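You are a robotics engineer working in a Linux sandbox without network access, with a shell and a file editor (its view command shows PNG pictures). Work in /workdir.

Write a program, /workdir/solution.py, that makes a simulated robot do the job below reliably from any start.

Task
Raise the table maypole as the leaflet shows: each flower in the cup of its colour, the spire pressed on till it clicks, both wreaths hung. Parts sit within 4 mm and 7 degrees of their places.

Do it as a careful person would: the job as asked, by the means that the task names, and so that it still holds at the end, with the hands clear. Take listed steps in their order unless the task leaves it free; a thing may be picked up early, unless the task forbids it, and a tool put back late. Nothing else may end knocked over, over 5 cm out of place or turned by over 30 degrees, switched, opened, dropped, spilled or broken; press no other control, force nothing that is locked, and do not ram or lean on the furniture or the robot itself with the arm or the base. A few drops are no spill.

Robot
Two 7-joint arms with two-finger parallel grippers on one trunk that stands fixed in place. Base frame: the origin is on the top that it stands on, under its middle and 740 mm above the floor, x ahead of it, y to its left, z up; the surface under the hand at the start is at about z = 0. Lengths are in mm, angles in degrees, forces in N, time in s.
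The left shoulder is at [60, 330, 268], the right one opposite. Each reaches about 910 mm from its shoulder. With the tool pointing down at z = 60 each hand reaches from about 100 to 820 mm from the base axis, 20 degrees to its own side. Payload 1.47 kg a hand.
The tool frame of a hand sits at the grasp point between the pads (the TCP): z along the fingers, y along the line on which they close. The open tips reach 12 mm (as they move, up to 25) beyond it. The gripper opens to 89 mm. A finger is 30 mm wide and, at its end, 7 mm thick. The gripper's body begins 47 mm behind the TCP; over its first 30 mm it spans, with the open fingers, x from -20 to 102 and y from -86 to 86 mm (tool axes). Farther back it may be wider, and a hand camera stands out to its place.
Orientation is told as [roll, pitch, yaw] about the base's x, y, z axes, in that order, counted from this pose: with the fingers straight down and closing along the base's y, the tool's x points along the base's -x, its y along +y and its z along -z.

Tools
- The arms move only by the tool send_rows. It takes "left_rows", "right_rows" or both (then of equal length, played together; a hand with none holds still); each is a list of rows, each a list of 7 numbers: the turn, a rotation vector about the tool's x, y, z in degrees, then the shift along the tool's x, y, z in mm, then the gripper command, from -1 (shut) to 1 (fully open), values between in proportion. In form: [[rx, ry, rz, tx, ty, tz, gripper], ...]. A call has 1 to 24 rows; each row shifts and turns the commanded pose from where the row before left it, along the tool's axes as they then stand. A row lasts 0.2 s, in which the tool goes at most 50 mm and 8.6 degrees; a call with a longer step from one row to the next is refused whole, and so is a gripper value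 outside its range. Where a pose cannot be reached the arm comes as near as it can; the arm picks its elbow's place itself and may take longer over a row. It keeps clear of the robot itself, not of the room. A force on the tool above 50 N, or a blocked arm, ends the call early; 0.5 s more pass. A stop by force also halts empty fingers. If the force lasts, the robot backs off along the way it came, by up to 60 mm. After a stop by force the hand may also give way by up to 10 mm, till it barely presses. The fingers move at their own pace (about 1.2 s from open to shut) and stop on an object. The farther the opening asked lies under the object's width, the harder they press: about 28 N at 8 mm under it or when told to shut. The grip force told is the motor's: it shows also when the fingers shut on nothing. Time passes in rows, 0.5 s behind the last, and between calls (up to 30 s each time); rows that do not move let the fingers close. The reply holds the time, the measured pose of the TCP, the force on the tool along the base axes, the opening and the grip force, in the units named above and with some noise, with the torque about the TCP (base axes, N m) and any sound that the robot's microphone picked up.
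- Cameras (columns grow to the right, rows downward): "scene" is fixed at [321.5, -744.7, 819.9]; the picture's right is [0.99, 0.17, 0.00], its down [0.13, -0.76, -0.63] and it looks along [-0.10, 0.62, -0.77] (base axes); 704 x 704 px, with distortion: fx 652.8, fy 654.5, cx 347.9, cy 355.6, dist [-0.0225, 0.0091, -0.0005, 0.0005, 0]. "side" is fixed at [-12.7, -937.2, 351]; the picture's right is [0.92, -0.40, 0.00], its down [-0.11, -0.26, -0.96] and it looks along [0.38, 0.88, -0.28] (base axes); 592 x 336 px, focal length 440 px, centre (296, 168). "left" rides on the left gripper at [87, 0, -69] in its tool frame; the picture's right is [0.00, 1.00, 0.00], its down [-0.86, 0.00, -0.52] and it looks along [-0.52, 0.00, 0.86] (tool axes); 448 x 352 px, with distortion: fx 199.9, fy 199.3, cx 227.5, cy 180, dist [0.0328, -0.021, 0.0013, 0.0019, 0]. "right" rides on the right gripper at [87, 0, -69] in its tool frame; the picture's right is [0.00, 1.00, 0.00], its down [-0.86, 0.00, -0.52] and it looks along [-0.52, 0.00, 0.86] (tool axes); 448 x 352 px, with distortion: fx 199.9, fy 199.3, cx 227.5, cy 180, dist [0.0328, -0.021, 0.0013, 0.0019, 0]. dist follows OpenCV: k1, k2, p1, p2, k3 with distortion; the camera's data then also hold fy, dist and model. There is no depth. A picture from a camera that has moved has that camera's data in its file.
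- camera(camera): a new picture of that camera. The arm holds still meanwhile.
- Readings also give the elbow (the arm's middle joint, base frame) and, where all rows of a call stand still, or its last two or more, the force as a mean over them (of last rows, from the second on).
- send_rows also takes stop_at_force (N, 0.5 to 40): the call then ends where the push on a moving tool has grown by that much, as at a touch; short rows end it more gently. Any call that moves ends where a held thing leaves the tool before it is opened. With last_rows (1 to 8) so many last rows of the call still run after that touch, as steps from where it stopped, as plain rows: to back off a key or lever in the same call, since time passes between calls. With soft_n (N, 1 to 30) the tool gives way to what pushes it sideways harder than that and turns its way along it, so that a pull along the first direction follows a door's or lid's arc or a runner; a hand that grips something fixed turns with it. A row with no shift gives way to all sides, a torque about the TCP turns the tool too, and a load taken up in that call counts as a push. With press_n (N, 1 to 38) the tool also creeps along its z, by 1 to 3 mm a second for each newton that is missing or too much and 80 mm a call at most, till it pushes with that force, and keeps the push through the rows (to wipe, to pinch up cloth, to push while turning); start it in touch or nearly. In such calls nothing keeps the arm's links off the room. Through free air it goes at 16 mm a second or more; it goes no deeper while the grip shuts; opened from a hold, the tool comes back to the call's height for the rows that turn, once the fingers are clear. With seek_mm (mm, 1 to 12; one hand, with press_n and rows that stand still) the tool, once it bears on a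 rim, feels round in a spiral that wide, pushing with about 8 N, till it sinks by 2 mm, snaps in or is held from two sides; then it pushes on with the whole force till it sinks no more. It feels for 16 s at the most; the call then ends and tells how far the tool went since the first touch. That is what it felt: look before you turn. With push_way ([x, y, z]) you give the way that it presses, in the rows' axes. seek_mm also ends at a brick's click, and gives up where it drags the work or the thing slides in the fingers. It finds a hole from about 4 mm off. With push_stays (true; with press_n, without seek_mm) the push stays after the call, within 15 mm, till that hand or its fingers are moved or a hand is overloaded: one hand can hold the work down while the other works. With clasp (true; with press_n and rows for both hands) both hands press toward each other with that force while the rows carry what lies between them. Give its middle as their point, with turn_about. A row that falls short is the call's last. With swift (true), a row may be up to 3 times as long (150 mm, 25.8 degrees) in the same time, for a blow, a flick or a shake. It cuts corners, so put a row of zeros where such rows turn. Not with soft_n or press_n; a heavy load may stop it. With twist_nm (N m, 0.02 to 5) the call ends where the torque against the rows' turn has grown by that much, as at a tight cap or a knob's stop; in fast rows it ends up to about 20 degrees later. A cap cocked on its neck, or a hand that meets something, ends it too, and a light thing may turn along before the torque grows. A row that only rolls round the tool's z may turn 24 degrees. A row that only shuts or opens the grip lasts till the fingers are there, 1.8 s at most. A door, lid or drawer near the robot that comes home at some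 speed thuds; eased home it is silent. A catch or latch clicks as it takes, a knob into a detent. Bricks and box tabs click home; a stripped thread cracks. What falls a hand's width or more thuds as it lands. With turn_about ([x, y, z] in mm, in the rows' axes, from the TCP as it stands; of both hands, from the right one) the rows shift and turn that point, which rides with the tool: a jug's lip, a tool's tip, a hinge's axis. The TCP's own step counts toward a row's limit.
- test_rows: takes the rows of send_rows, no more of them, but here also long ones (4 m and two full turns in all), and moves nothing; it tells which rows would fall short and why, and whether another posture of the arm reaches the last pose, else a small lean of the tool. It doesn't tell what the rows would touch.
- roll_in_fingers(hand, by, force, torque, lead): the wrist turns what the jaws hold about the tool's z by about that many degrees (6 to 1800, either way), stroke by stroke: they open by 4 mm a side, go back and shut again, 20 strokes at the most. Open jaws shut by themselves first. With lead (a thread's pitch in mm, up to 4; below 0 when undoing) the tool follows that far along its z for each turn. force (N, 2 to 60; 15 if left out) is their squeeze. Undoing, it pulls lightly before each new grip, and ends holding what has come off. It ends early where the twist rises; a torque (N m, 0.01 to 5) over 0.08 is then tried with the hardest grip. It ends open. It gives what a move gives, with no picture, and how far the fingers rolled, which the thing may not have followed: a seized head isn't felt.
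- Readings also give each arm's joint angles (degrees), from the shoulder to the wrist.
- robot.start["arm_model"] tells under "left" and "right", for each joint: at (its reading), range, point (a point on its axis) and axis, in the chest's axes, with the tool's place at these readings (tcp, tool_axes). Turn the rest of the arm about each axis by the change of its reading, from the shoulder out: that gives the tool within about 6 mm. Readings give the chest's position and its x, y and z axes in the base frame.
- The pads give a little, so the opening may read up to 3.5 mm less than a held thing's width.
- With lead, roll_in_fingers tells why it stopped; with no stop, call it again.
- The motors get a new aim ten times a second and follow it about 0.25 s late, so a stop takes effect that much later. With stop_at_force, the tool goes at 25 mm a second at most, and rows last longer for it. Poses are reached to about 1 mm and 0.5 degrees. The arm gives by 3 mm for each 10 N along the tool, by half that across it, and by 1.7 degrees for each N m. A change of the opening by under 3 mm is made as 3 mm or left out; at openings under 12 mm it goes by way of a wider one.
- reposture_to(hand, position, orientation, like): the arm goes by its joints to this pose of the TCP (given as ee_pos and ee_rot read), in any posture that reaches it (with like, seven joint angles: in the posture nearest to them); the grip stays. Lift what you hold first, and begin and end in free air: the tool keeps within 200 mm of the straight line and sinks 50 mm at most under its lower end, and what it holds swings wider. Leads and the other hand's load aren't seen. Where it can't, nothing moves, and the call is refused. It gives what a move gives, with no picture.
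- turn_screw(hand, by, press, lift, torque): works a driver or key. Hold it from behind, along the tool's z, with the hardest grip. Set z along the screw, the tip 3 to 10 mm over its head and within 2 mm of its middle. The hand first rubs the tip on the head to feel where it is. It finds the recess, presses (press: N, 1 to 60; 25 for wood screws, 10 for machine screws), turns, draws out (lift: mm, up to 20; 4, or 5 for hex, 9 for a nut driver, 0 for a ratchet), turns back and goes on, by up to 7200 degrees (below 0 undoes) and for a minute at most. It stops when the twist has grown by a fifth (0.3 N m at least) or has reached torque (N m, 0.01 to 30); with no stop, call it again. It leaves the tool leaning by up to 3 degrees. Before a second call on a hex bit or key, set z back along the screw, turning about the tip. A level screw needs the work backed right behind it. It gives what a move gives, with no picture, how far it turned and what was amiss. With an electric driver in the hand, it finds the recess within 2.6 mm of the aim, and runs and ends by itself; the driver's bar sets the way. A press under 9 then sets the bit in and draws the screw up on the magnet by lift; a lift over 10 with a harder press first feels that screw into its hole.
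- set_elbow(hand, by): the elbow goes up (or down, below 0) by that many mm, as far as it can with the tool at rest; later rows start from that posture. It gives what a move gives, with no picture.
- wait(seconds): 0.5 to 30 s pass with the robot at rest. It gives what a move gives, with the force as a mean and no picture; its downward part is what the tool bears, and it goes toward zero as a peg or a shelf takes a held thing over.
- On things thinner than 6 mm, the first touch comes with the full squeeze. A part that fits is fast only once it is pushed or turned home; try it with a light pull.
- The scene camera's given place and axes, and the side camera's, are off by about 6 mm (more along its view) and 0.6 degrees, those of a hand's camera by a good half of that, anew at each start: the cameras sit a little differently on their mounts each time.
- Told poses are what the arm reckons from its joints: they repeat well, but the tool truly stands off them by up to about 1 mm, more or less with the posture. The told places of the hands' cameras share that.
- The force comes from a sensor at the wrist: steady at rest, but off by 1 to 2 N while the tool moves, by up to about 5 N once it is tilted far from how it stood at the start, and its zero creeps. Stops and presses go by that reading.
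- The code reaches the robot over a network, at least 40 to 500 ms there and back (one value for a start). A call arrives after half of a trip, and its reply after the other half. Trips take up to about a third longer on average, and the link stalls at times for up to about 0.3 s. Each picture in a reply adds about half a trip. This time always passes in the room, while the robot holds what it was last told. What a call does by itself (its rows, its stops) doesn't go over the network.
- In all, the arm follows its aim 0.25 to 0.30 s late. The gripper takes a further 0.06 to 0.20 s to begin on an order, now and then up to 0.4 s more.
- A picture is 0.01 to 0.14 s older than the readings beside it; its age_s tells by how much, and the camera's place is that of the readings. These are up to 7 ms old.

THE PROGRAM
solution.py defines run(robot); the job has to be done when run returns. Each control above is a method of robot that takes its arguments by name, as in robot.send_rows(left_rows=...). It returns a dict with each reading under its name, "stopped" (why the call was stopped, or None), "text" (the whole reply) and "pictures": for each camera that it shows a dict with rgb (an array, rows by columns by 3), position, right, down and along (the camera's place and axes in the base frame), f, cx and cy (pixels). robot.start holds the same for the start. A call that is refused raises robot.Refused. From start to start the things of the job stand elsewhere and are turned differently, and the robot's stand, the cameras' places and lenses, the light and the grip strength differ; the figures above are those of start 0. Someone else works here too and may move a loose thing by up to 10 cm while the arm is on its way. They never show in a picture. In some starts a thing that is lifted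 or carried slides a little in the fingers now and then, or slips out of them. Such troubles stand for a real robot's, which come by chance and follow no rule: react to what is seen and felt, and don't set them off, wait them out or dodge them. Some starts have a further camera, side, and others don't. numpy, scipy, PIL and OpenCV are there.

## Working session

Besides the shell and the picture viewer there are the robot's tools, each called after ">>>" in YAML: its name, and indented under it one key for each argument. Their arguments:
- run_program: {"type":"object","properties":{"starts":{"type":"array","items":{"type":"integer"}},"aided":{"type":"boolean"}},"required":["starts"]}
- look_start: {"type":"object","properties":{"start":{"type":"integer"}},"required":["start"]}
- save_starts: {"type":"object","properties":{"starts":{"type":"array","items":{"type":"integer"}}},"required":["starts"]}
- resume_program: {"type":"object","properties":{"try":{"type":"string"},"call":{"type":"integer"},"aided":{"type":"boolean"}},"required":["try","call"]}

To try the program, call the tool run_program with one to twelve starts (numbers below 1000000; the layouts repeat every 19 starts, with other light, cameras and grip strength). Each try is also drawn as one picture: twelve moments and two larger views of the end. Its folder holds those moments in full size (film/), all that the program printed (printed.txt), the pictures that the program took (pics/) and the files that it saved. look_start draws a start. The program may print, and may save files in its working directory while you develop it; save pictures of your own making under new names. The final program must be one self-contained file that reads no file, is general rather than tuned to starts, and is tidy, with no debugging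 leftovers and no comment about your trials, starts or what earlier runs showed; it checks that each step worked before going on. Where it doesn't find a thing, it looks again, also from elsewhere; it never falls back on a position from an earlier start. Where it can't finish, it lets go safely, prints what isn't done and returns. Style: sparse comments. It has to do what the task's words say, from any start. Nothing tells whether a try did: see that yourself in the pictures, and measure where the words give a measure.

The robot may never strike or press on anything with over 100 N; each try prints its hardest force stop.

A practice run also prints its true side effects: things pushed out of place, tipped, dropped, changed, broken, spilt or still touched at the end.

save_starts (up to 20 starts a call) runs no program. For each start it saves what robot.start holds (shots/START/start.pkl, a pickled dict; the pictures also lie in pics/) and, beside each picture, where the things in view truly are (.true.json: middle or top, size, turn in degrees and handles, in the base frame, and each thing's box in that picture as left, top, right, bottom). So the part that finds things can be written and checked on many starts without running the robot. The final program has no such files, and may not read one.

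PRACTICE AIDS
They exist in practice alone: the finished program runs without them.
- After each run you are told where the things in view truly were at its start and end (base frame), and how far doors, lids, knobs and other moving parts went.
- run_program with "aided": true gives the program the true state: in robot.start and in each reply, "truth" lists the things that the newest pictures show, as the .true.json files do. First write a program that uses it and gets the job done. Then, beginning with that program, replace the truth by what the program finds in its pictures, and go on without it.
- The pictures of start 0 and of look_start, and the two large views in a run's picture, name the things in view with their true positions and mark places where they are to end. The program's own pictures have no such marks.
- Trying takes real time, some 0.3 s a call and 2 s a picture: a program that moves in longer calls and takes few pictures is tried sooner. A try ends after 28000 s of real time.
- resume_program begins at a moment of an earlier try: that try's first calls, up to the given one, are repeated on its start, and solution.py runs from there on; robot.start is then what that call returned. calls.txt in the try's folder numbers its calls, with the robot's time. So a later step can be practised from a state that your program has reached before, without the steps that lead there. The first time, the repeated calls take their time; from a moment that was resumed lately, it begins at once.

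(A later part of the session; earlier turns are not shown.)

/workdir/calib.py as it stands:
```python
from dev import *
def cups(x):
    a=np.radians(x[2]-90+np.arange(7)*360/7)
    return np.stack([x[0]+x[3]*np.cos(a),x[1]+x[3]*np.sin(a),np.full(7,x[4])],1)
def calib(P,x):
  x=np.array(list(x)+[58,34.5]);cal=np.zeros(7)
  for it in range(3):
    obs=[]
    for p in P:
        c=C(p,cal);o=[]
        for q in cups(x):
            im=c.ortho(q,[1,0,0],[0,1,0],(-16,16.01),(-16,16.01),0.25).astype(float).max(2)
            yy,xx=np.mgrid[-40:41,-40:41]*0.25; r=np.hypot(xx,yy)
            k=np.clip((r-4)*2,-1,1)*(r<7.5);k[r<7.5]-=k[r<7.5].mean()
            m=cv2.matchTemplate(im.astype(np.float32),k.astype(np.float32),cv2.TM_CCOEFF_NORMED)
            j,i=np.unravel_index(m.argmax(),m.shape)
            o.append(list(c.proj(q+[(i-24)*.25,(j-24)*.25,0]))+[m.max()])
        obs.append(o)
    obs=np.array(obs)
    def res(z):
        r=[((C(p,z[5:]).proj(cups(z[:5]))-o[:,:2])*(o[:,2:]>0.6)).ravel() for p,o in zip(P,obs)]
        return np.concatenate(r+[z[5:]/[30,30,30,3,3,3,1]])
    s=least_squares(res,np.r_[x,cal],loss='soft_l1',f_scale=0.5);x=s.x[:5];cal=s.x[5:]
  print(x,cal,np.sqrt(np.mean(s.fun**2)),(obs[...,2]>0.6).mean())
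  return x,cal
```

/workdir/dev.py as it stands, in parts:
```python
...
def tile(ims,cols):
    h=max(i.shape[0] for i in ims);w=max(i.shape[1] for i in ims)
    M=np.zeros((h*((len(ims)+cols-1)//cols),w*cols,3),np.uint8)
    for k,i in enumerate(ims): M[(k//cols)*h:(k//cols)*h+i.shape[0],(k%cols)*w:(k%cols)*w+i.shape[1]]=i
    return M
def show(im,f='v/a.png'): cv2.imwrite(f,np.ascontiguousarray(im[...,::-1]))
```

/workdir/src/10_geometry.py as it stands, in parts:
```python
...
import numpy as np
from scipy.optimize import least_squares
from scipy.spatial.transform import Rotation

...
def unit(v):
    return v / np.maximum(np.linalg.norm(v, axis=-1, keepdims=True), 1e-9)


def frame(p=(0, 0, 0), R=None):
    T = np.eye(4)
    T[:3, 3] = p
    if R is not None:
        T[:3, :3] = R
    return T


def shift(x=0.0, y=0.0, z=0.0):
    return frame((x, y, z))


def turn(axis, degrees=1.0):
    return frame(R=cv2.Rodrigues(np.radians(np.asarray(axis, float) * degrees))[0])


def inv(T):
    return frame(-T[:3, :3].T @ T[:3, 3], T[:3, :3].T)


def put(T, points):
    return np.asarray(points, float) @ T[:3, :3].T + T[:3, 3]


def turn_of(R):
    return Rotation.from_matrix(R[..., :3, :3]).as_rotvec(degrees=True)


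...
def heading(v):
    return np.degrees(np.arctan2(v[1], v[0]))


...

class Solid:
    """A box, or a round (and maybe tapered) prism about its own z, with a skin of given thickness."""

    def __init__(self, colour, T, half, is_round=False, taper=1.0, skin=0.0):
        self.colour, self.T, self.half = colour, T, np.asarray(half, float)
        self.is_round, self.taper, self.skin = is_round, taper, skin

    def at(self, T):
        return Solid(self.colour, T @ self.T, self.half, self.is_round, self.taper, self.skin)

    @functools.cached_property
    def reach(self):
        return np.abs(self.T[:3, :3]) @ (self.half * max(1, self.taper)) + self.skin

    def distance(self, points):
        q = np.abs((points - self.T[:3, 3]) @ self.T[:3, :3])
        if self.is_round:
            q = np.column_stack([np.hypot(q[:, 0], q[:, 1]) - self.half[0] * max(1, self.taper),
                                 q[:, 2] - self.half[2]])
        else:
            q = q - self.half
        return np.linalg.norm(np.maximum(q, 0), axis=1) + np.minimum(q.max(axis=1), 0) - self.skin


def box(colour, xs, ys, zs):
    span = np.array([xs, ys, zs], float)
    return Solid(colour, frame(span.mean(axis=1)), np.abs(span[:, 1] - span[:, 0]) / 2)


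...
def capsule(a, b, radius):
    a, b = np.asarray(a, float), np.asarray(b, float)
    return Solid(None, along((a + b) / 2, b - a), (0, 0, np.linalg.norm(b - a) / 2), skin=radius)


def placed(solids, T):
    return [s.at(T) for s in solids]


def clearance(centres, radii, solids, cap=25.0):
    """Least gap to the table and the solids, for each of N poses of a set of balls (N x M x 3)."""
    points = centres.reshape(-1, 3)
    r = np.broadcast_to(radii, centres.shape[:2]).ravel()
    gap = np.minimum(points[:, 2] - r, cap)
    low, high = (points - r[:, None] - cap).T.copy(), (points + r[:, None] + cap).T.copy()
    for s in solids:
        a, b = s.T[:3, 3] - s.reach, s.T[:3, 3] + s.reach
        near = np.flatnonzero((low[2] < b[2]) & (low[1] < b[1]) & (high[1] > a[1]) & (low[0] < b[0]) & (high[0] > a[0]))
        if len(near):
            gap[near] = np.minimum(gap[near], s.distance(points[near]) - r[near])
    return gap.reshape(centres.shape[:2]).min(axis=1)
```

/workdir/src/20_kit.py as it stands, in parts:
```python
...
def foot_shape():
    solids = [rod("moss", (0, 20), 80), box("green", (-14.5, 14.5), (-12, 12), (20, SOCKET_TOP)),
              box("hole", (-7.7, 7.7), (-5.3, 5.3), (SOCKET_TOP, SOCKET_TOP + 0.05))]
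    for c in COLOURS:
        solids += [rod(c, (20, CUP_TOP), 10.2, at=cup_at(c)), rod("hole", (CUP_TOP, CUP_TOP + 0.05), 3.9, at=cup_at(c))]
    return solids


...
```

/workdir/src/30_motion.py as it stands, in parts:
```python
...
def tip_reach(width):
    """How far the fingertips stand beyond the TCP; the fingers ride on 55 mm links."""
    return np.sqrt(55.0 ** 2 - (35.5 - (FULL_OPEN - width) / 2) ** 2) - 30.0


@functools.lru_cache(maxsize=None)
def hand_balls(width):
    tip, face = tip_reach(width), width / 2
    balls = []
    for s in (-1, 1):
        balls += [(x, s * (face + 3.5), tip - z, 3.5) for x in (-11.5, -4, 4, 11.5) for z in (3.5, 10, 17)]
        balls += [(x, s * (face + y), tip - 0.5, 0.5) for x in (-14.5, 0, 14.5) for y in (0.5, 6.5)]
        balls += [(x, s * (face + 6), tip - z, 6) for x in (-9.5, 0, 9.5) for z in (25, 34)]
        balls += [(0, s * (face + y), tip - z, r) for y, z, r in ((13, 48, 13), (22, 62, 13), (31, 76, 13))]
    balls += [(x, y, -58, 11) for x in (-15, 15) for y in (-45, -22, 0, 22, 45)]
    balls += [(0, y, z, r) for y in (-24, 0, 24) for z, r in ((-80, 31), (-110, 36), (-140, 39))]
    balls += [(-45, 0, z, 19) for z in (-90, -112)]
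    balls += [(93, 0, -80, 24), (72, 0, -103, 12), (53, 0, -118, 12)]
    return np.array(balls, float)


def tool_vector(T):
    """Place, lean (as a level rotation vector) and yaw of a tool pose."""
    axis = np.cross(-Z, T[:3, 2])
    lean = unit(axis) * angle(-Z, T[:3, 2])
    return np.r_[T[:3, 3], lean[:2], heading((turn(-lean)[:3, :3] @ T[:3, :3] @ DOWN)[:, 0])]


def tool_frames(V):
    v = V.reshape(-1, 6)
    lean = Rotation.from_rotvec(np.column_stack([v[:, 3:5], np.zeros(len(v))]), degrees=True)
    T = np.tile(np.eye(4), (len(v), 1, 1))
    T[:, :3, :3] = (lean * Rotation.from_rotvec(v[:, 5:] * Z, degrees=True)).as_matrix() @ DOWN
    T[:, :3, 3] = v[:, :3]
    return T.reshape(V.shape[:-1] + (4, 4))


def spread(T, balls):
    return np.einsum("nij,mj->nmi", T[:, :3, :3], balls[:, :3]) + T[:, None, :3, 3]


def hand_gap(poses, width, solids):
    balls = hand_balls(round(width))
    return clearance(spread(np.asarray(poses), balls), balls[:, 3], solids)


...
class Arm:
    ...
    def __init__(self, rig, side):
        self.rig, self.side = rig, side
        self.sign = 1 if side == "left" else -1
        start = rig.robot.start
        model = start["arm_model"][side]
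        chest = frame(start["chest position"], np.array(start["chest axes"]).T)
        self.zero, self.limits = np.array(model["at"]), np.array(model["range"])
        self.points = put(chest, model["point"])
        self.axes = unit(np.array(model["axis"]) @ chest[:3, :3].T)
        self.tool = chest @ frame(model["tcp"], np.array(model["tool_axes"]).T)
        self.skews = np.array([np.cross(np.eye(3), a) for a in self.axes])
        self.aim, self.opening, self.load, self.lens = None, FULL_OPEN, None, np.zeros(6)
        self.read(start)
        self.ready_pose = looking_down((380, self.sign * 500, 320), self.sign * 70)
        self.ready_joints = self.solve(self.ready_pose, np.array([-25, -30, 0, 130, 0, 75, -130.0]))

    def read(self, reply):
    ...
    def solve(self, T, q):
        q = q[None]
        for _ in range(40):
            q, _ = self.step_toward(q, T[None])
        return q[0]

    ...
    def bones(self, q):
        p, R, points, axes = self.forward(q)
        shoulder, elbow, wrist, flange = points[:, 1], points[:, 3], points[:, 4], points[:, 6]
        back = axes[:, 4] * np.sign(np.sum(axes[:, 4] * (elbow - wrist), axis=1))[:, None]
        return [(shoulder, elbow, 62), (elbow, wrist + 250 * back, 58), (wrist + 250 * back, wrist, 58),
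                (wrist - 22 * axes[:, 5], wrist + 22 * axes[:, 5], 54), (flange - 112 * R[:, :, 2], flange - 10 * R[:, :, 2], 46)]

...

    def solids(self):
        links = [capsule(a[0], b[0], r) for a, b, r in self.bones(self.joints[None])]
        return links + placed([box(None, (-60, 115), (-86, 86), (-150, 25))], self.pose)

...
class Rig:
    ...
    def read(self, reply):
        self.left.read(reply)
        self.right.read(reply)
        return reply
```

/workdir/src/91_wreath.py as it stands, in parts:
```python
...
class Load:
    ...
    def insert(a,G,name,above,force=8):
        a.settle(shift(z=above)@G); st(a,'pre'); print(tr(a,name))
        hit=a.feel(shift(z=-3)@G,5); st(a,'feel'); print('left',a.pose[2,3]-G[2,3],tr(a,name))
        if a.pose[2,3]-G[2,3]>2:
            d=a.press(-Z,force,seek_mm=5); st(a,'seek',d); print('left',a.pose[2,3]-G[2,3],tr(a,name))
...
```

View /workdir/v/a.png

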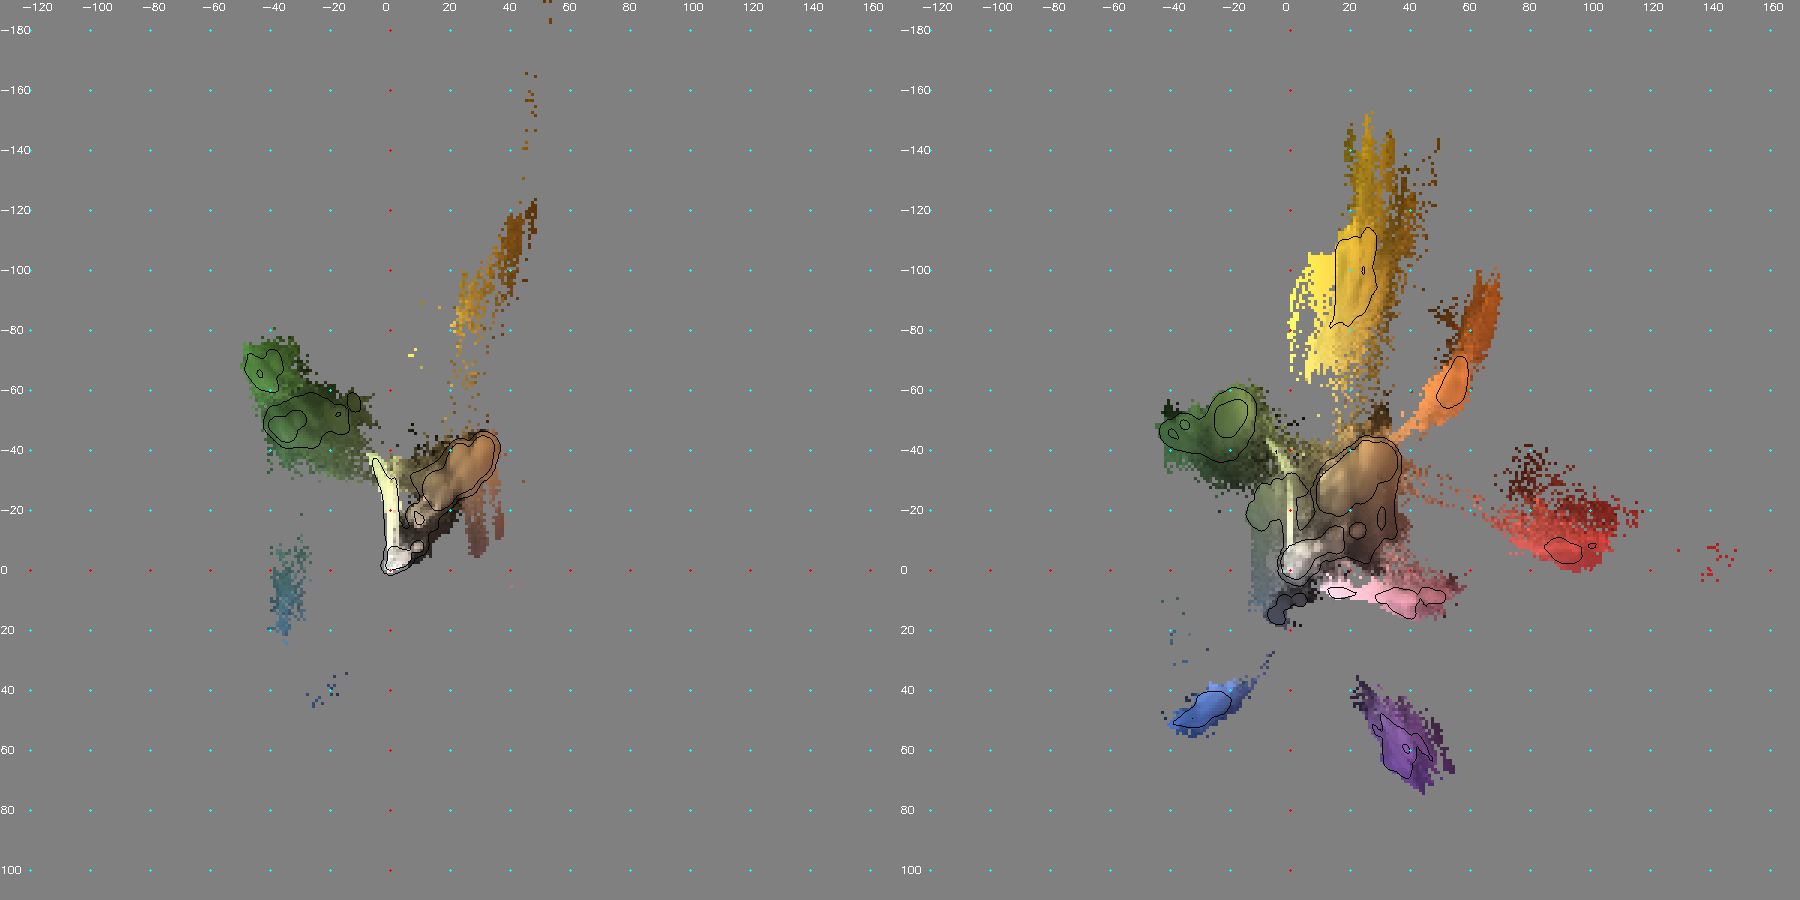

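```bash
cd /workdir && python3 - <<'E'
s=open('src/10_geometry.py').read()
s=s.replace("from scipy.optimize import least_squares\n","")
a=s.index("class Solid:"); b=s.index("    def distance(self")
s=s[:a]+'''@functools.lru_cache(maxsize=None)
def prism(half, is_round, taper):
    """Face planes of a prism, and points along its edges with their direction and the two faces that meet there."""
    a = np.radians(np.arange(0, 360, 18))
    ring = 1.008 * np.column_stack([np.cos(a), np.sin(a)]) if is_round else np.array([(1, -1), (1, 1), (-1, 1), (-1, -1)])
    low, high = (np.column_stack([ring * half[:2] * k, np.full(len(ring), z)]) for k, z in ((1, -half[2]), (taper, half[2])))
    sides = unit(np.cross(np.roll(low, -1, axis=0) - low, high - low))
    planes = np.vstack([np.column_stack([sides, np.sum(sides * low, axis=1)]), (0, 0, 1, half[2]), (0, 0, -1, half[2])])
    edges, spacing = [], max(2.5, min(half[:2]) / 5)
    for i, j in zip(range(len(ring)), np.roll(range(len(ring)), -1)):
        for p, q, other in ((low[i], low[j], -Z), (high[i], high[j], Z), (low[j], high[j], sides[j])):
            length = np.linalg.norm(q - p)
            count = round(length / spacing) or int(other[2] ** 2 == 1 and i % np.ceil(spacing / length / 1.5) == 0)
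            edges += [(p + (q - p) * (k + 0.5) / count, (q - p) / length, sides[i], other) for k in range(count)]
    return np.resize(planes, (22, 4)), np.array(edges)


class Solid:
    """A box, or a round (and maybe tapered) prism about its own z, with a skin of given thickness."""

    def __init__(self, colour, T, half, is_round=False, taper=1.0, skin=0.0):
        self.colour, self.T, self.half = colour, T, np.asarray(half, float)
        self.is_round, self.taper, self.skin = is_round, taper, skin

    def at(self, T):
        return Solid(self.colour, T @ self.T, self.half, self.is_round, self.taper, self.skin)

    @functools.cached_property
    def reach(self):
        return np.abs(self.T[:3, :3]) @ (self.half * max(1, self.taper)) + self.skin

    def prism(self):
        half = np.round(self.half + self.skin, 0 if self.skin else 2)
        return prism(tuple(half), self.is_round or self.skin > 0, self.taper)

    @functools.cached_property
    def planes(self):
        planes = self.prism()[0]
        normals = planes[:, :3] @ self.T[:3, :3].T
        return np.column_stack([normals, planes[:, 3] + normals @ self.T[:3, 3]])

    @functools.cached_property
    def edges(self):
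        edges = self.prism()[1] @ self.T[:3, :3].T
        edges[:, 0] += self.T[:3, 3]
        return edges

'''+s[b:]
s=s.replace('''def inv(T):''','''def nudge(six):
    return frame(six[:3], turn(six[3:])[:3, :3])


def inv(T):''')
s=s.replace('''def clearance(''','''def hits(origin, points, solids):
    """Where the rays from origin through the points enter each solid: 1 is at the point, inf is a miss."""
    rays = points - origin
    middle = unit(unit(rays).mean(axis=0))
    cone = np.arccos(np.clip(unit(rays) @ middle, -1, 1)).max()
    offsets = np.array([s.T[:3, 3] - origin for s in solids])
    sizes = np.array([np.linalg.norm(s.half * max(1, s.taper) + s.skin) for s in solids]) / np.linalg.norm(offsets, axis=1)
    near = np.flatnonzero((sizes >= 1) | (np.arccos(np.clip(unit(offsets) @ middle, -1, 1)) < cone + np.arcsin(np.minimum(sizes, 1))))
    entry = np.full((len(points), len(solids)), np.inf)
    if len(near):
        planes = np.array([solids[i].planes for i in near], np.float32).transpose(1, 0, 2)
        rate = planes[..., :3] @ rays.T.astype(np.float32)
        rate[rate == 0] = 1e-9
        t = (planes[..., 3] - planes[..., :3] @ origin.astype(np.float32))[..., None] / rate
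        enter, leave = np.where(rate < 0, t, -np.inf).max(axis=0), np.where(rate > 0, t, np.inf).min(axis=0)
        entry[:, near] = np.where((enter < leave) & (enter > 0), enter, np.inf).T
    return entry


def clearance(''')
open('src/10_geometry.py','w').write(s)

s=open('src/30_motion.py').read()
s=s.replace('''def tool_vector(T):''','''def hand_shape(width):
    tip, face = tip_reach(width), width / 2
    solids = [box("robot", (-40, 40), (-58, 58), (-170, -46))]
    for s in (-1, 1):
        solids += [box("robot", (-x, x), (s * (face + inner), s * (face + outer)), (tip - back, tip - front))
                   for x, inner, outer, back, front in ((15.5, 0, 8, 22, -0.5), (16.5, 0, 15, 42, 18), (18, 3, 30, 62, 38), (18, 3, 50, 90, 55))]
    return solids


def tool_vector(T):''')
s=s.replace("FULL_OPEN, None, np.zeros(6)","FULL_OPEN, None, np.eye(4)")
s=s.replace('''    def solids(self):
        links = [capsule(a[0], b[0], r) for a, b, r in self.bones(self.joints[None])]
        return links + placed(''','''    def links(self):
        return [capsule(a[0], b[0], r) for a, b, r in self.bones(self.joints[None])]

    def blockers(self):
        """What of the robot may stand in the way of this hand's camera."""
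        other = self.rig.other(self)
        camera = box("robot", (38, 118), (-24, 24), (-125, -58))
        return (placed(hand_shape(self.width), self.pose) + self.links()[:2]
                + placed(hand_shape(other.width) + [camera], other.pose) + other.links())

    def solids(self):
        return self.links() + placed(''')
open('src/30_motion.py','w').write(s)
E
cat > src/40_sight.py <<'E'


# ---------------------------------------------------------------- sight

# A colour is a stretch in the plane of log(red / green) and log(blue / green): its ends, its width, its least brightness.
PALETTE = {
    "white": ((0.0, 0.0), (0.06, -0.07), 0.09, 125), "blue": ((-0.2, 0.35), (-0.4, 0.55), 0.2, 20),
    "yellow": ((0.1, -0.75), (0.28, -1.5), 0.17, 40), "red": ((0.8, -0.1), (1.3, -0.15), 0.25, 30),
    "purple": ((0.27, 0.42), (0.48, 0.7), 0.17, 20), "orange": ((0.49, -0.58), (0.68, -1.0), 0.13, 60),
    "pink": ((0.2, 0.09), (0.52, 0.06), 0.12, 85), "green": ((-0.24, -0.38), (-0.45, -0.72), 0.2, 0),
    "moss": ((-0.17, -0.45), (-0.22, -0.6), 0.14, 30), "gold": ((0.2, -0.72), (0.45, -1.5), 0.19, 30),
    "wood": ((0.08, -0.18), (0.28, -0.4), 0.13, 40),
}
LOOKALIKE = {"moss": "green", "gold": "yellow"}


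def sigmoid(x):
    return 0.5 + 0.5 * np.tanh(x / 2)


class View:
    """One picture of a hand's camera."""

    def __init__(self, picture, arm):
        axes = np.array([picture[k] for k in ("right", "down", "along")]).T
        self.told = frame(picture["position"], Rotation.from_matrix(axes).as_matrix())
        self.arm, self.blockers = arm, arm.blockers()
        self.focal = np.array([picture["f"], picture.get("fy", picture["f"])])
        self.centre = np.array([picture["cx"], picture["cy"]])
        self.dist = picture.get("dist", np.zeros(5))
        self.rgb = cv2.GaussianBlur(np.asarray(picture["rgb"], np.float32), (0, 0), 0.6)
        self.size = np.array(self.rgb.shape[1::-1])
        self.maps = {}

    @property
    def pose(self):
        return self.told @ self.arm.lens

    def project(self, points, pose=None):
        """Pixels of the points; those behind the camera land far outside."""
        T = self.pose if pose is None else pose
        q = (points - T[:3, 3]) @ T[:3, :3]
        depth = np.maximum(q[..., 2], 1e-2)
        x, y = q[..., 0] / depth, q[..., 1] / depth
        k1, k2, p1, p2, k3 = self.dist
        r = x * x + y * y
        near, s = r < 2.5, np.minimum(r, 2.5)
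        scale = 1 + s * (k1 + s * (k2 + s * k3))
        bent = [x * scale + near * (2 * p1 * x * y + p2 * (r + 2 * x * x)), y * scale + near * (p1 * (r + 2 * y * y) + 2 * p2 * x * y)]
        return np.stack(bent, axis=-1) * self.focal + self.centre

    def inside(self, pixels, margin=0.0):
        return np.all((pixels >= margin) & (pixels <= self.size - 1 - margin), axis=-1)

    def likeness(self, colour):
        if colour not in self.maps:
            bright = self.rgb.max(axis=2)
            if colour == "dark":
                self.maps[colour] = np.clip(2.5 * (1 - (bright + 8) / (cv2.dilate(bright, np.ones((9, 9))) + 8)), 0, 1)
            else:
                a, b, width, least = (np.float32(v) for v in PALETTE[colour])
                logs = np.log(self.rgb + 8)
                offset = logs[..., ::2] - logs[..., 1:2] - a
                offset -= np.clip(offset @ (b - a) / ((b - a) @ (b - a)), 0, 1)[..., None] * (b - a)
                self.maps[colour] = sigmoid((width - np.hypot(offset[..., 0], offset[..., 1])) / 0.025) * sigmoid((bright - least + 10) / 6)
        return self.maps[colour]

    def evidence(self, colour, known, reach):
        """Patches of the colour no wider than about reach (pixels); NaN where the robot or a known thing explains them."""
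        like = cv2.GaussianBlur(self.likeness(colour), (0, 0), 1.0)
        mask = np.zeros(like.shape, np.uint8)
        kin = ("robot", LOOKALIKE.get(colour, colour))
        for s in self.blockers + [s for s in known if LOOKALIKE.get(s.colour, s.colour) in kin]:
            pixels = self.project(s.edges[:, 0])
            pixels = pixels[self.inside(pixels, -500)]
            if len(pixels) > 2:
                cv2.fillConvexPoly(mask, cv2.convexHull(np.round(pixels).astype(np.int32)), 1)
        like = like - cv2.morphologyEx(like, cv2.MORPH_OPEN, np.ones((reach, reach)))
        return np.where(cv2.dilate(mask, np.ones((5, 5))), np.nan, like)

    def outline(self, solids, others):
        """Points where the solids stand out in this view, with the outward direction in the picture and the colour."""
        eye = self.pose[:3, 3]
        edges = np.concatenate([s.edges for s in solids])
        colours = np.repeat([s.colour for s in solids], [len(s.edges) for s in solids])
        facing = np.einsum("nki,ni->nk", edges[:, 2:], eye - edges[:, 0])
        keep = np.flatnonzero((facing[:, 0] * facing[:, 1] < 0) & (colours != "moss"))
        keep = keep[self.inside(self.project(edges[keep, 0]), 4)]
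        edges, colours = edges[keep], colours[keep]
        points = edges[:, 0]
        out = unit(np.cross(edges[:, 1], points - eye))
        out *= np.sign(np.sum(out * (edges[:, 2] + edges[:, 3]), axis=1))[:, None]
        if len(points):
            scene = solids + others + self.blockers
            far = np.linalg.norm(points - eye, axis=1)[:, None]
            beside = hits(eye, points + out * (0.3 + far / 400), scene)
            behind = np.array([s.colour or "" for s in scene])[beside.argmin(axis=1)]
            first = beside.min(axis=1)
            free = np.isinf(first) | (behind != colours) & ((first > 1 - 0.6 / far[:, 0]) | (colours == "dark") & (first > 1 - 3 / far[:, 0]))
            free &= hits(eye, points - out * far / 200, self.blockers).min(axis=1) > 1
            edges, points, out, colours = edges[free], points[free], out[free], colours[free]
        pixels = self.project(points)
        normals = unit(self.project(points + 0.1 * edges[:, 1]) - pixels)[:, ::-1] * (1, -1)
        normals *= np.sign(np.sum(normals * (self.project(points + 0.1 * out) - pixels), axis=1))[:, None]
        return points, normals, colours

    def find_edges(self, pixels, normals, colours, reach):
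        """For each pixel the edge of its colour along its normal: how far off it lies, and how clear it is."""
        steps = np.arange(-np.ceil(reach) - 2, np.ceil(reach) + 2.1, 0.5)
        at = (pixels[:, None] + steps[:, None] * normals[:, None]).astype(np.float32)
        rgb = cv2.remap(self.rgb, at, None, cv2.INTER_CUBIC, borderMode=cv2.BORDER_REPLICATE)
        like = np.zeros(at.shape[:2])
        for colour in set(colours):
            like[colours == colour] = cv2.remap(self.likeness(colour), at[colours == colour], None, cv2.INTER_LINEAR)
        slope = np.linalg.norm(rgb[:, 4:] - rgb[:, :-4], axis=2)
        before, here, after = slope[:, 1:-3], slope[:, 2:-2], slope[:, 3:-1]
        inner, outer = np.maximum(like[:, :-8], like[:, 2:-6]), like[:, 8:]
        clear = inner * (1 - np.where(colours == "wood", 0.4, 0.8)[:, None] * outer) * here / (here + 14)
        clear *= (here >= before) & (here > after)
        best = np.argmax(clear * np.exp(-0.7 * (steps[4:-4] / reach) ** 2), axis=1)
        before, here, after, clear = (v[np.arange(len(best)), best] for v in (before, here, after, clear))
        return steps[4:-4][best] + 0.25 * np.clip((after - before) / np.maximum(2 * here - before - after, 1e-6), -1, 1), clear


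class Guess:
    """A pose of a shape and how far it may be off: mm along and degrees about the given axes, at the pivot."""

    def __init__(self, shape, pose, doubt, pivot=None, axes=np.eye(4)):
        self.shape, self.first, self.doubt = shape, pose, np.array(doubt, float)
        pivot = np.mean([s.T[:3, 3] for s in shape], axis=0) if pivot is None else pivot
        self.hinge = frame(put(pose, pivot), axes[:3, :3])
        self.pose, self.match, self.count, self.spread = pose, 0.0, 0, self.doubt

    def moved(self, six):
        return self.hinge @ nudge(six * self.doubt) @ inv(self.hinge) @ self.first


def fit(guesses, views, others, slack=(), reaches=(5, 3, 1.5, 1, 1)):
    """Moves the guesses till their outlines lie on the edges in the views. Each reach (mm) is one round.

    slack lists (views, doubt) for cameras whose place may be off too; their corrections are returned."""
    group = {id(v): len(guesses) + k for k, (members, _) in enumerate(slack) for v in members}
    x = np.zeros((len(guesses) + len(slack), 6))

    def camera(view, x):
        k = group.get(id(view))
        return view.pose if k is None else view.pose @ nudge(x[k] * slack[k - len(guesses)][1])

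    for reach in reaches:
        shapes = [placed(g.shape, g.pose) for g in guesses]
        rows, gaps, weights, scales, owners = [np.zeros((0, x.size))], [[]], [[]], [[]], [[]]
        for (i, g), view in itertools.product(enumerate(guesses), views):
            points, normals, colours = view.outline(shapes[i], sum(shapes[:i] + shapes[i + 1:], others))
            if len(points) < 4:
                continue
            local = put(inv(g.pose), points)
            pixels = view.project(points, camera(view, x))
            per_mm = view.focal[0] / np.median((points - view.pose[:3, 3]) @ view.pose[:3, 2])
            gap, clear = view.find_edges(pixels, normals, colours, max(2.0, reach * per_mm))
            J = np.zeros((len(points),) + x.shape)
            for k, n in itertools.product({i, group.get(id(view), i)}, range(6)):
                y = x.copy()
                y[k, n] += 0.01
                J[:, k, n] = 100 * np.sum((view.project(put(g.moved(y[i]), local), camera(view, y)) - pixels) * normals, axis=1)
            rows.append(J.reshape(len(points), -1))
            gaps.append(gap)
            weights.append(clear)
            scales.append(np.full(len(gap), max(0.6, 0.3 * reach * per_mm, 0.45 * per_mm)))
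            owners.append(np.full(len(gap), i))
        J, gap, clear, scale, owner = (np.concatenate(v) for v in (rows, gaps, weights, scales, owners))
        step = np.zeros(x.size)
        for relax in (3, 2, 1.5, 1, 1):
            w = clear / (1 + ((gap - J @ step) / (relax * scale)) ** 2) / (relax * scale / 0.6)
            normal = J.T @ (w[:, None] * J) + np.eye(x.size)
            step = np.linalg.solve(normal, J.T @ (w * gap) - x.ravel())
        x += step.reshape(x.shape)
        good = (clear > 0.2) & (np.abs(gap - J @ step) < 2 * scale)
        spread = np.sqrt(np.diag(np.linalg.inv(normal))).reshape(x.shape)
        for i, g in enumerate(guesses):
            g.pose, g.spread = g.moved(x[i]), spread[i] * g.doubt
            g.count = int(np.sum(good & (owner == i)))
            g.match = g.count / (np.sum(owner == i) + 5)
    return [nudge(x[len(guesses) + k] * doubt) for k, (_, doubt) in enumerate(slack)]
E
sed -i 's/"hole"/"dark"/g; s/"brown"/"dark"/' src/20_kit.py
cat > vis.py <<'E'
import subprocess,pickle,time,importlib.util,os
import glob
open('lib.py','w').write(''.join(open(p).read() for p in sorted(glob.glob('src/[1-8]*.py'))))
from lib import *
from dev import tile,show
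np.set_printoptions(precision=2,suppress=True,linewidth=170)
class F: pass
def load(s,run='014'):
    r=F(); r.start=pickle.load(open(f'shots/{s%19}/start.pkl','rb')); g=Rig(r)
    P=pickle.load(open(f'runs/{run}_start{s}/data.pkl','rb'))['pics']; V=[]
    for p in P:
        for a,j,T in zip((g.left,g.right),p['joints'],p['poses']): a.joints,a.pose=j,T
        v=View(p['pic'],getattr(g,p['side'])); v.name=p['name']; v.raw=p['pic']['rgb']; V.append(v)
    T={}
    for p in P:
        for t in p['truth']:
            n=t['name']
            if n=='wooden wreath':
                if any(k.startswith(n) and abs(T[k]['centre'][1]-t['centre'][1])<20 for k in T): continue
                n+=str(sum(k.startswith(n) for k in T))
            T[n]=t
    return g,V,T
def overlay(v,shapes,others=[],size=300,half=None,pose=None):
    allp=np.concatenate([s.edges[:,0] for s in shapes[0]]); px=v.project(allp,pose); c=(px.min(0)+px.max(0))/2; h=half or min(220,max(np.ptp(px,axis=0).max()/2*1.15+4,12))
    k=size/(2*h); M=np.array([[k,0,size/2-k*c[0]],[0,k,size/2-k*c[1]]]); im=cv2.warpAffine(v.raw,M,(size,size),flags=cv2.INTER_CUBIC)
    for i,sh in enumerate(shapes):
        p,n,col=v.outline(sh,sum(shapes[:i]+shapes[i+1:],others))
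        if not len(p): continue
        q=v.project(p,pose); gap,cl=v.find_edges(q,n,col,2.5)
        for a,g_,c_ in zip(q,gap,cl):
            a=a@M[:,:2].T+M[:,2]
            cv2.circle(im,(int(a[0]*8),int(a[1]*8)),9,(0,255,255) if c_>0.2 and abs(g_)<1.2 else (255,0,0) if c_>0.2 else (255,0,255),-1,cv2.LINE_AA,3)
    return im
def calibrate(g,V,T,show_=False):
    ft=T['maypole foot']; foot=shift(*ft['centre'][:2])@turn(Z,ft['yaw']); out=[]
    for a in (g.left,g.right):
        vs=[v for v in V if v.arm is a and v.name=='foot']
        G=Guess(foot_shape(),foot,(5,5,0.01,0.01,0.01,3))
        a.lens=a.lens@fit([G],vs,[],[(vs,np.array([3,3,3,.3,.3,.3]))],(6,4,2,1,1))[0]
        if show_: print(a.side,G.pose[:3,3]-foot[:3,3],round(heading(G.pose[:3,0])-ft['yaw'],2),round(G.match,2),G.count,a.lens[:3,3],turn_of(a.lens),G.spread)
        out.append(G.pose)
    return out
E
cat > t9.py <<'E'
from vis import *
ims=[]
for s in (0,20,41,5,16,32):
    g,V,T=load(s); t=time.time(); f=calibrate(g,V,T,True); print(s,time.time()-t)
    if s in (0,41): ims+=[overlay(v,[placed(foot_shape(),f[0])],size=450) for v in V if v.name=='foot' and v.arm is g.left][:4]
show(tile(ims,4))
E
python3 t9.py
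```

```text
left [ 0.13 -0.33  0.  ] -0.09 0.74 1390 [1.98 0.26 6.22] [-0.4   0.14  0.02] [0.09 0.09 0.01 0.01 0.01 0.11]
right [ 0.44 -0.82  0.  ] -0.18 0.84 1569 [-0.19 -2.31 -2.47] [-0.27  0.17  0.36] [0.09 0.1  0.01 0.01 0.01 0.12]
0 1.1192700862884521
left [ 0.33 -0.59  0.  ] -0.55 0.72 1351 [-3.03 -1.6  10.62] [-0.21 -0.04  0.2 ] [0.09 0.08 0.01 0.01 0.01 0.1 ]
right [ 0.33 -0.41  0.  ] -0.57 0.71 534 [0.43 0.27 2.12] [0.1  0.09 0.04] [0.21 0.23 0.01 0.01 0.01 0.31]
20 0.751976728439331
left [1.14 0.46 0.  ] -0.01 0.84 1563 [-1.   -1.46  3.43] [-0.19 -0.29 -0.11] [0.09 0.08 0.01 0.01 0.01 0.11]
right [-0.85 -0.68  0.  ] 0.03 0.75 1402 [1.93 0.56 0.75] [-0.41  0.15 -0.17] [0.07 0.08 0.01 0.01 0.01 0.14]
41 1.0476915836334229
left [1.1  0.51 0.  ] 0.38 0.71 1327 [-1.75 -2.45  3.74] [-0.07 -0.09 -0.31] [0.09 0.09 0.01 0.01 0.01 0.11]
right [-0.11 -1.    0.  ] 0.34 0.74 1381 [-2.11 -4.23 -7.21] [-0.44 -0.3   0.03] [0.09 0.1  0.01 0.01 0.01 0.11]
5 1.0675671100616455
left [-0.6  -0.44  0.  ] -0.22 0.71 1323 [ 4.23 -3.02  2.55] [0.31 0.39 0.41] [0.09 0.09 0.01 0.01 0.01 0.11]
right [-0.15 -0.27 -0.  ] -0.36 0.71 1321 [-2.84  3.25  1.56] [ 0.03  0.05 -0.01] [0.09 0.09 0.01 0.01 0.01 0.11]
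16 1.1174025535583496
left [-0.55  0.    0.  ] 0.34 0.75 1404 [-0.12  0.72  4.94] [ 0.11  0.27 -0.01] [0.09 0.08 0.01 0.01 0.01 0.11]
right [-0.24 -0.45  0.  ] 0.35 0.75 1397 [ 2.81 -2.12 -0.58] [-0.39  0.04  0.2 ] [0.09 0.09 0.01 0.01 0.01 0.11]
32 1.1260199546813965
```

View /workdir/v/a.png

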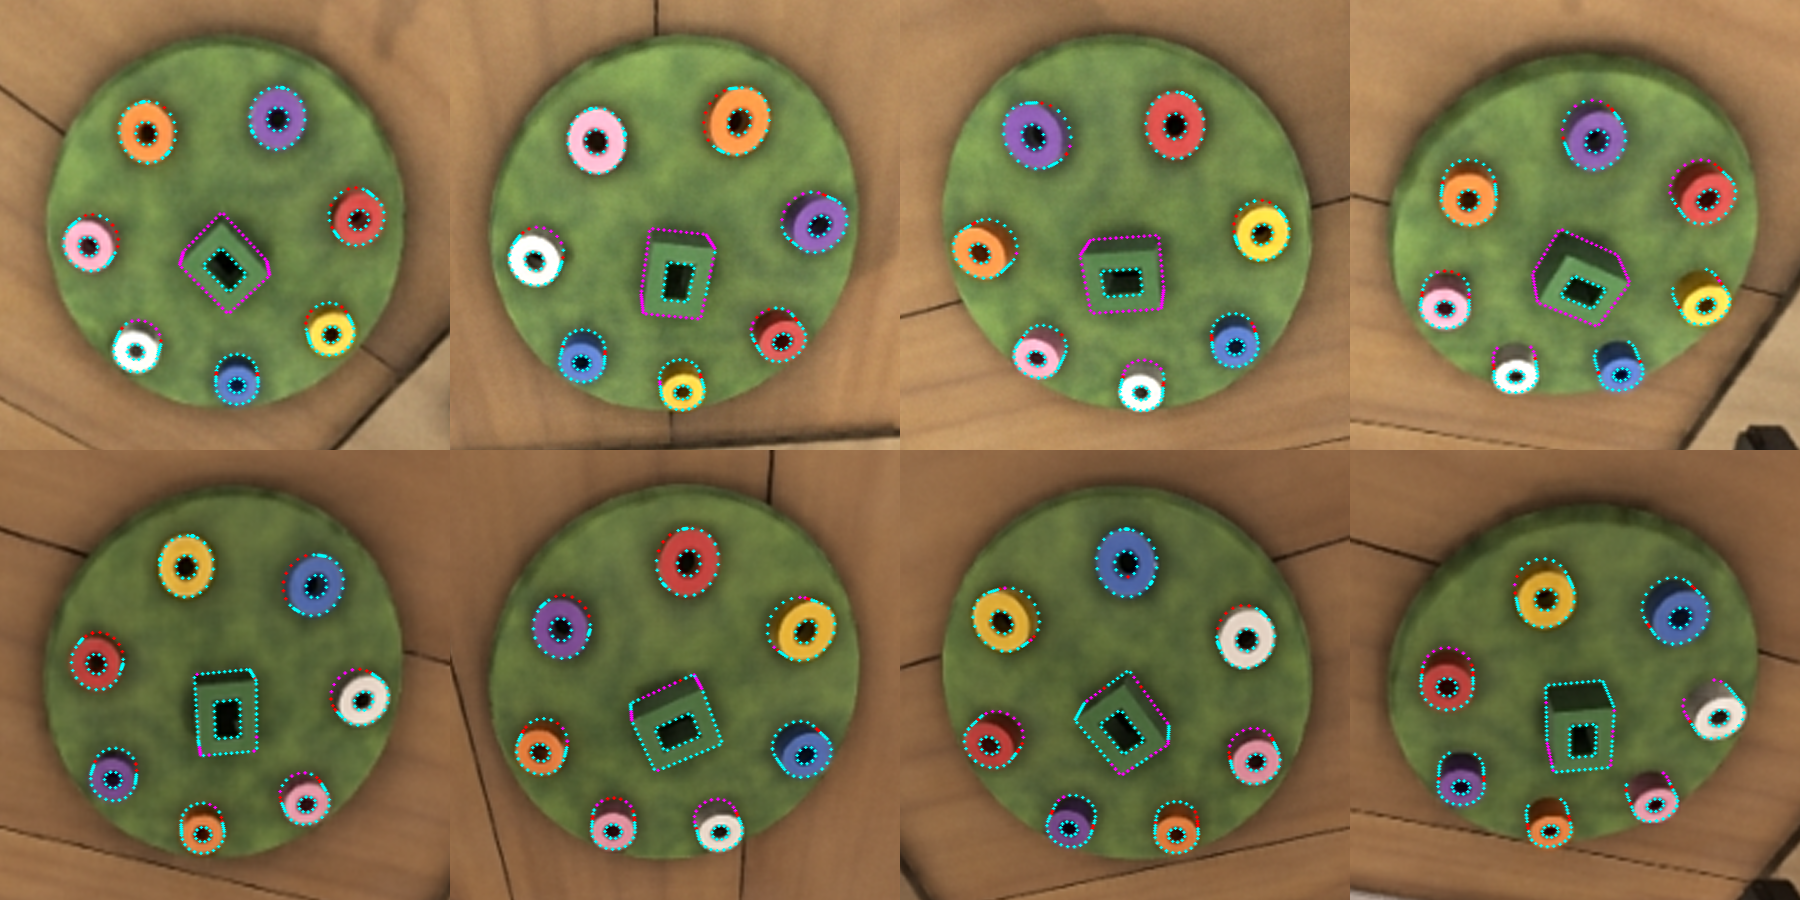

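```bash
cd /workdir && python3 - <<'E'
s=open('src/10_geometry.py').read()
a=s.index("    for i, j in zip(range(len(ring))"); b=s.index("    return np.resize(planes")
s=s[:a]+'''    for i, j in zip(range(len(ring)), np.roll(range(len(ring)), -1)):
        across = 2 * planes[i, 3]
        breadths = (1e3, 1e3) if is_round else (2 * planes[j, 3], across)
        for p, q, faces in ((low[i], low[j], (sides[i] * 2 * half[2], -Z * across)),
                            (high[i], high[j], (sides[i] * 2 * half[2], Z * across)),
                            (low[j], high[j], (sides[i] * breadths[0], sides[j] * breadths[1]))):
            length = np.linalg.norm(q - p)
            count = round(length / spacing) or int(p[2] == q[2] and i % np.ceil(spacing / length / 1.5) == 0)
            edges += [(p + (q - p) * (k + 0.5) / count, (q - p) / length, *faces) for k in range(count)]
'''+s[b:]
s=s.replace('''"""Face planes of a prism, and points along its edges with their direction and the two faces that meet there."""''','''"""A prism's planes, and points along its edges: each with its direction and the normals of its two faces, as long as these are broad."""''')
open('src/10_geometry.py','w').write(s)
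s=open('src/40_sight.py').read()
a=s.index("    def outline(self"); b=s.index("    def find_edges(self")
s=s[:a]+'''    def outline(self, solids, others):
        """Points where the solids show an edge: against what is behind them, or where a lit top meets a darker side."""
        eye = self.pose[:3, 3]
        edges = np.concatenate([s.edges for s in solids])
        owner = np.repeat(np.arange(len(solids)), [len(s.edges) for s in solids])
        scene = solids + others + self.blockers
        colours = np.array([s.colour or "" for s in scene])
        far = np.linalg.norm(edges[:, 0] - eye, axis=1)
        breadth = np.einsum("nki,ni->nk", edges[:, 2:], eye - edges[:, 0]) * (self.focal[0] / far ** 2)[:, None]
        rise = unit(edges[:, 2:])[..., 2]
        sliver = (breadth > 0) & (breadth < 3.5) & (rise < 0.5) & (np.abs(edges[:, 1, 2:]) < 0.5)
        crease = np.all(breadth > 0, axis=1) & (rise.max(axis=1) > 0.7) & (rise.min(axis=1) < 0.3) & (breadth.max(axis=1) > 3)
        keep = np.flatnonzero((crease | (breadth[:, 0] * breadth[:, 1] < 0) & ~sliver.any(axis=1)) & (colours[owner] != "moss"))
        keep = keep[self.inside(self.project(edges[keep, 0]), 4)]
        points, way, owner, far, crease = edges[keep, 0], edges[keep, 1], owner[keep], far[keep], crease[keep]
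        out = unit(np.cross(way, points - eye))
        faces = unit(edges[keep, 2:])
        side = np.where(crease[:, None], faces[np.arange(len(keep)), rise[keep].argmin(axis=1)]
                        - faces[np.arange(len(keep)), rise[keep].argmax(axis=1)], faces.sum(axis=1))
        flip = np.sum(out * side, axis=1)
        flip[crease] = np.sum(out * (points - np.array([s.T[:3, 3] for s in solids])[owner]) * (1, 1, 0), axis=1)[crease]
        out *= np.sign(flip)[:, None]
        free = np.ones(len(keep), bool)
        for sign in (1, -1) if len(keep) else ():
            entry = hits(eye, points + sign * out * (0.3 + far[:, None] / 400), scene)
            entry[np.arange(len(keep)), owner] = np.inf
            depth = (entry.min(axis=1) - 1) * far
            if sign > 0:
                free &= np.isinf(depth) | (colours[entry.argmin(axis=1)] != colours[owner]) & (depth > -2.5)
            else:
                free &= depth > np.where(crease & (colours[owner] != "dark"), 1.0, -2.5)
        points, way, out = points[free], way[free], out[free]
        pixels = self.project(points)
        normals = unit(self.project(points + 0.1 * way) - pixels)[:, ::-1] * (1, -1)
        normals *= np.sign(np.sum(normals * (self.project(points + 0.1 * out) - pixels), axis=1))[:, None]
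        return points, normals, colours[owner[free]], crease[free]

'''+s[b:]
# simpler outward direction
s=s.replace('''        out = unit(np.cross(way, points - eye))
        faces = unit(edges[keep, 2:])
        side = np.where(crease[:, None], faces[np.arange(len(keep)), rise[keep].argmin(axis=1)]
                        - faces[np.arange(len(keep)), rise[keep].argmax(axis=1)], faces.sum(axis=1))
        flip = np.sum(out * side, axis=1)
        flip[crease] = np.sum(out * (points - np.array([s.T[:3, 3] for s in solids])[owner]) * (1, 1, 0), axis=1)[crease]
        out *= np.sign(flip)[:, None]
''','''        side = unit(edges[keep, 2:]) * ~(crease[:, None] & (rise[keep] > 0.7))[..., None]
        out = unit(np.cross(way, points - eye))
        out *= np.sign(np.sum(out * side.sum(axis=1), axis=1))[:, None]
''')
s=s.replace("def find_edges(self, pixels, normals, colours, reach):","def find_edges(self, pixels, normals, colours, creases, reach):")
s=s.replace('''        clear = inner * (1 - np.where(colours == "wood", 0.4, 0.8)[:, None] * outer) * here / (here + 14)
''','''        bright = rgb.max(axis=2) + 8
        darker = np.clip(3 * (1 - bright[:, 8:] / bright[:, :-8]), 0, 1) * (creases & (colours != "dark"))[:, None]
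        clear = inner * np.maximum(darker, 1 - np.where(colours == "wood", 0.4, 0.8)[:, None] * outer) * here / (here + 14)
''')
s=s.replace("points, normals, colours = view.outline","points, normals, colours, creases = view.outline").replace("view.find_edges(pixels, normals, colours, max","view.find_edges(pixels, normals, colours, creases, max")
open('src/40_sight.py','w').write(s)
s=open('vis.py').read()
s=s.replace("p,n,col=v.outline","p,n,col,cr=v.outline").replace("find_edges(q,n,col,2.5)","find_edges(q,n,col,cr,2.5)")
open('vis.py','w').write(s)
E
python3 t9.py | cut -c1-90; python3 - <<'E'
import re
s=open('/workdir/calib.py').read().replace("return np.concatenate(r+[z[5:]/[30,30,30,3,3,3,1]])","return np.concatenate(r+[z[5:]/[30,30,30,3,3,3,0.001],[(z[4]-34.5)*100,(z[3]-58)*100]])")
exec(s.replace("from dev import *","import sys; sys.path.insert(0,'/workdir')\nfrom dev import *"))
for s in (0,20,41,5):
    P=pickle.load(open(f'/workdir/runs/014_start{s}/data.pkl','rb'))['pics']; ft=[t for p in P for t in p['truth'] if t['name']=='maypole foot'][0]
    for side in ('left','right'): calib([p['pic'] for p in P if p['side']==side and p['name']=='foot'],ft['centre'][:2]+[ft['yaw']])
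E
```

```text
left [ 0.14 -0.32  0.  ] -0.12 0.83 1680 [2.03 0.35 6.24] [-0.39  0.12  0.02] [0.08 0.08 0
right [ 0.43 -0.84  0.  ] -0.18 0.9 1810 [-0.22 -2.31 -2.38] [-0.28  0.17  0.36] [0.08 0.0
0 1.2885651588439941
left [ 0.34 -0.57  0.  ] -0.53 0.81 1638 [-3.11 -1.59 10.72] [-0.21 -0.01  0.19] [0.08 0.0
right [ 0.35 -0.4   0.  ] -0.59 0.81 655 [0.28 0.29 2.18] [0.09 0.12 0.06] [0.19 0.22 0.01
20 0.8101303577423096
left [1.16 0.48 0.  ] 0.02 0.9 1811 [-1.04 -1.49  3.57] [-0.19 -0.27 -0.13] [0.08 0.07 0.0
right [-0.84 -0.67  0.  ] 0.05 0.84 1699 [1.97 0.59 0.93] [-0.39  0.14 -0.18] [0.06 0.08 0
41 1.1389274597167969
left [1.09 0.51 0.  ] 0.4 0.8 1604 [-1.8  -2.25  3.7 ] [-0.05 -0.07 -0.32] [0.08 0.08 0.01
right [-0.1  -0.99  0.  ] 0.3 0.83 1667 [-2.02 -4.26 -7.09] [-0.44 -0.33  0.05] [0.08 0.09
5 1.1616747379302979
left [-0.61 -0.43  0.  ] -0.22 0.81 1618 [ 4.12 -2.85  2.59] [0.33 0.42 0.41] [0.08 0.08 0
right [-0.15 -0.28 -0.  ] -0.32 0.8 1611 [-2.9   3.38  1.61] [ 0.06  0.07 -0.02] [0.08 0.0
16 1.167027473449707
left [-0.54  0.    0.  ] 0.35 0.84 1685 [-0.16  0.74  5.06] [ 0.12  0.28 -0.01] [0.08 0.08
right [-0.21 -0.47  0.  ] 0.36 0.83 1680 [ 2.79 -2.09 -0.4 ] [-0.38  0.05  0.18] [0.08 0.0
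32 1.159383773803711
[313.25 -76.28  78.94  58.    34.5 ] [ 2.19  0.72  6.31 -0.32  0.11 -0.05  0.  ] 0.16697617967734285 1.0
[313.44 -76.82  78.9   58.    34.5 ] [-0.43 -2.16 -2.24 -0.25  0.22  0.3   0.  ] 0.14276018922422526 1.0
[ 319.38 -155.53  171.49   58.     34.5 ] [-2.94 -1.37 10.74 -0.17 -0.04  0.19  0.  ] 0.127347092720939 0.9714285714285714
[ 319.4  -155.11  171.42   58.     34.5 ] [0.03 1.45 2.36 0.35 0.2  0.12 0.  ] 0.12615574584364944 1.0
[ 406.21 -170.43 -160.08   58.     34.5 ] [-0.69 -1.24  3.47 -0.15 -0.36 -0.07  0.  ] 0.1338938953956118 1.0
[ 404.19 -171.61 -159.97   58.     34.5 ] [ 2.09  0.83  0.83 -0.35  0.12 -0.19  0.  ] 0.13827667888985679 1.0
[ 304.28 -105.42  109.41   58.     34.5 ] [-1.98 -2.08  4.07 -0.01 -0.01 -0.34  0.  ] 0.11542641007413412 1.0
[ 303.05 -106.95  109.24   58.     34.5 ] [-1.94 -4.07 -6.95 -0.42 -0.34  0.1   0.  ] 0.1479180092087876 1.0
```

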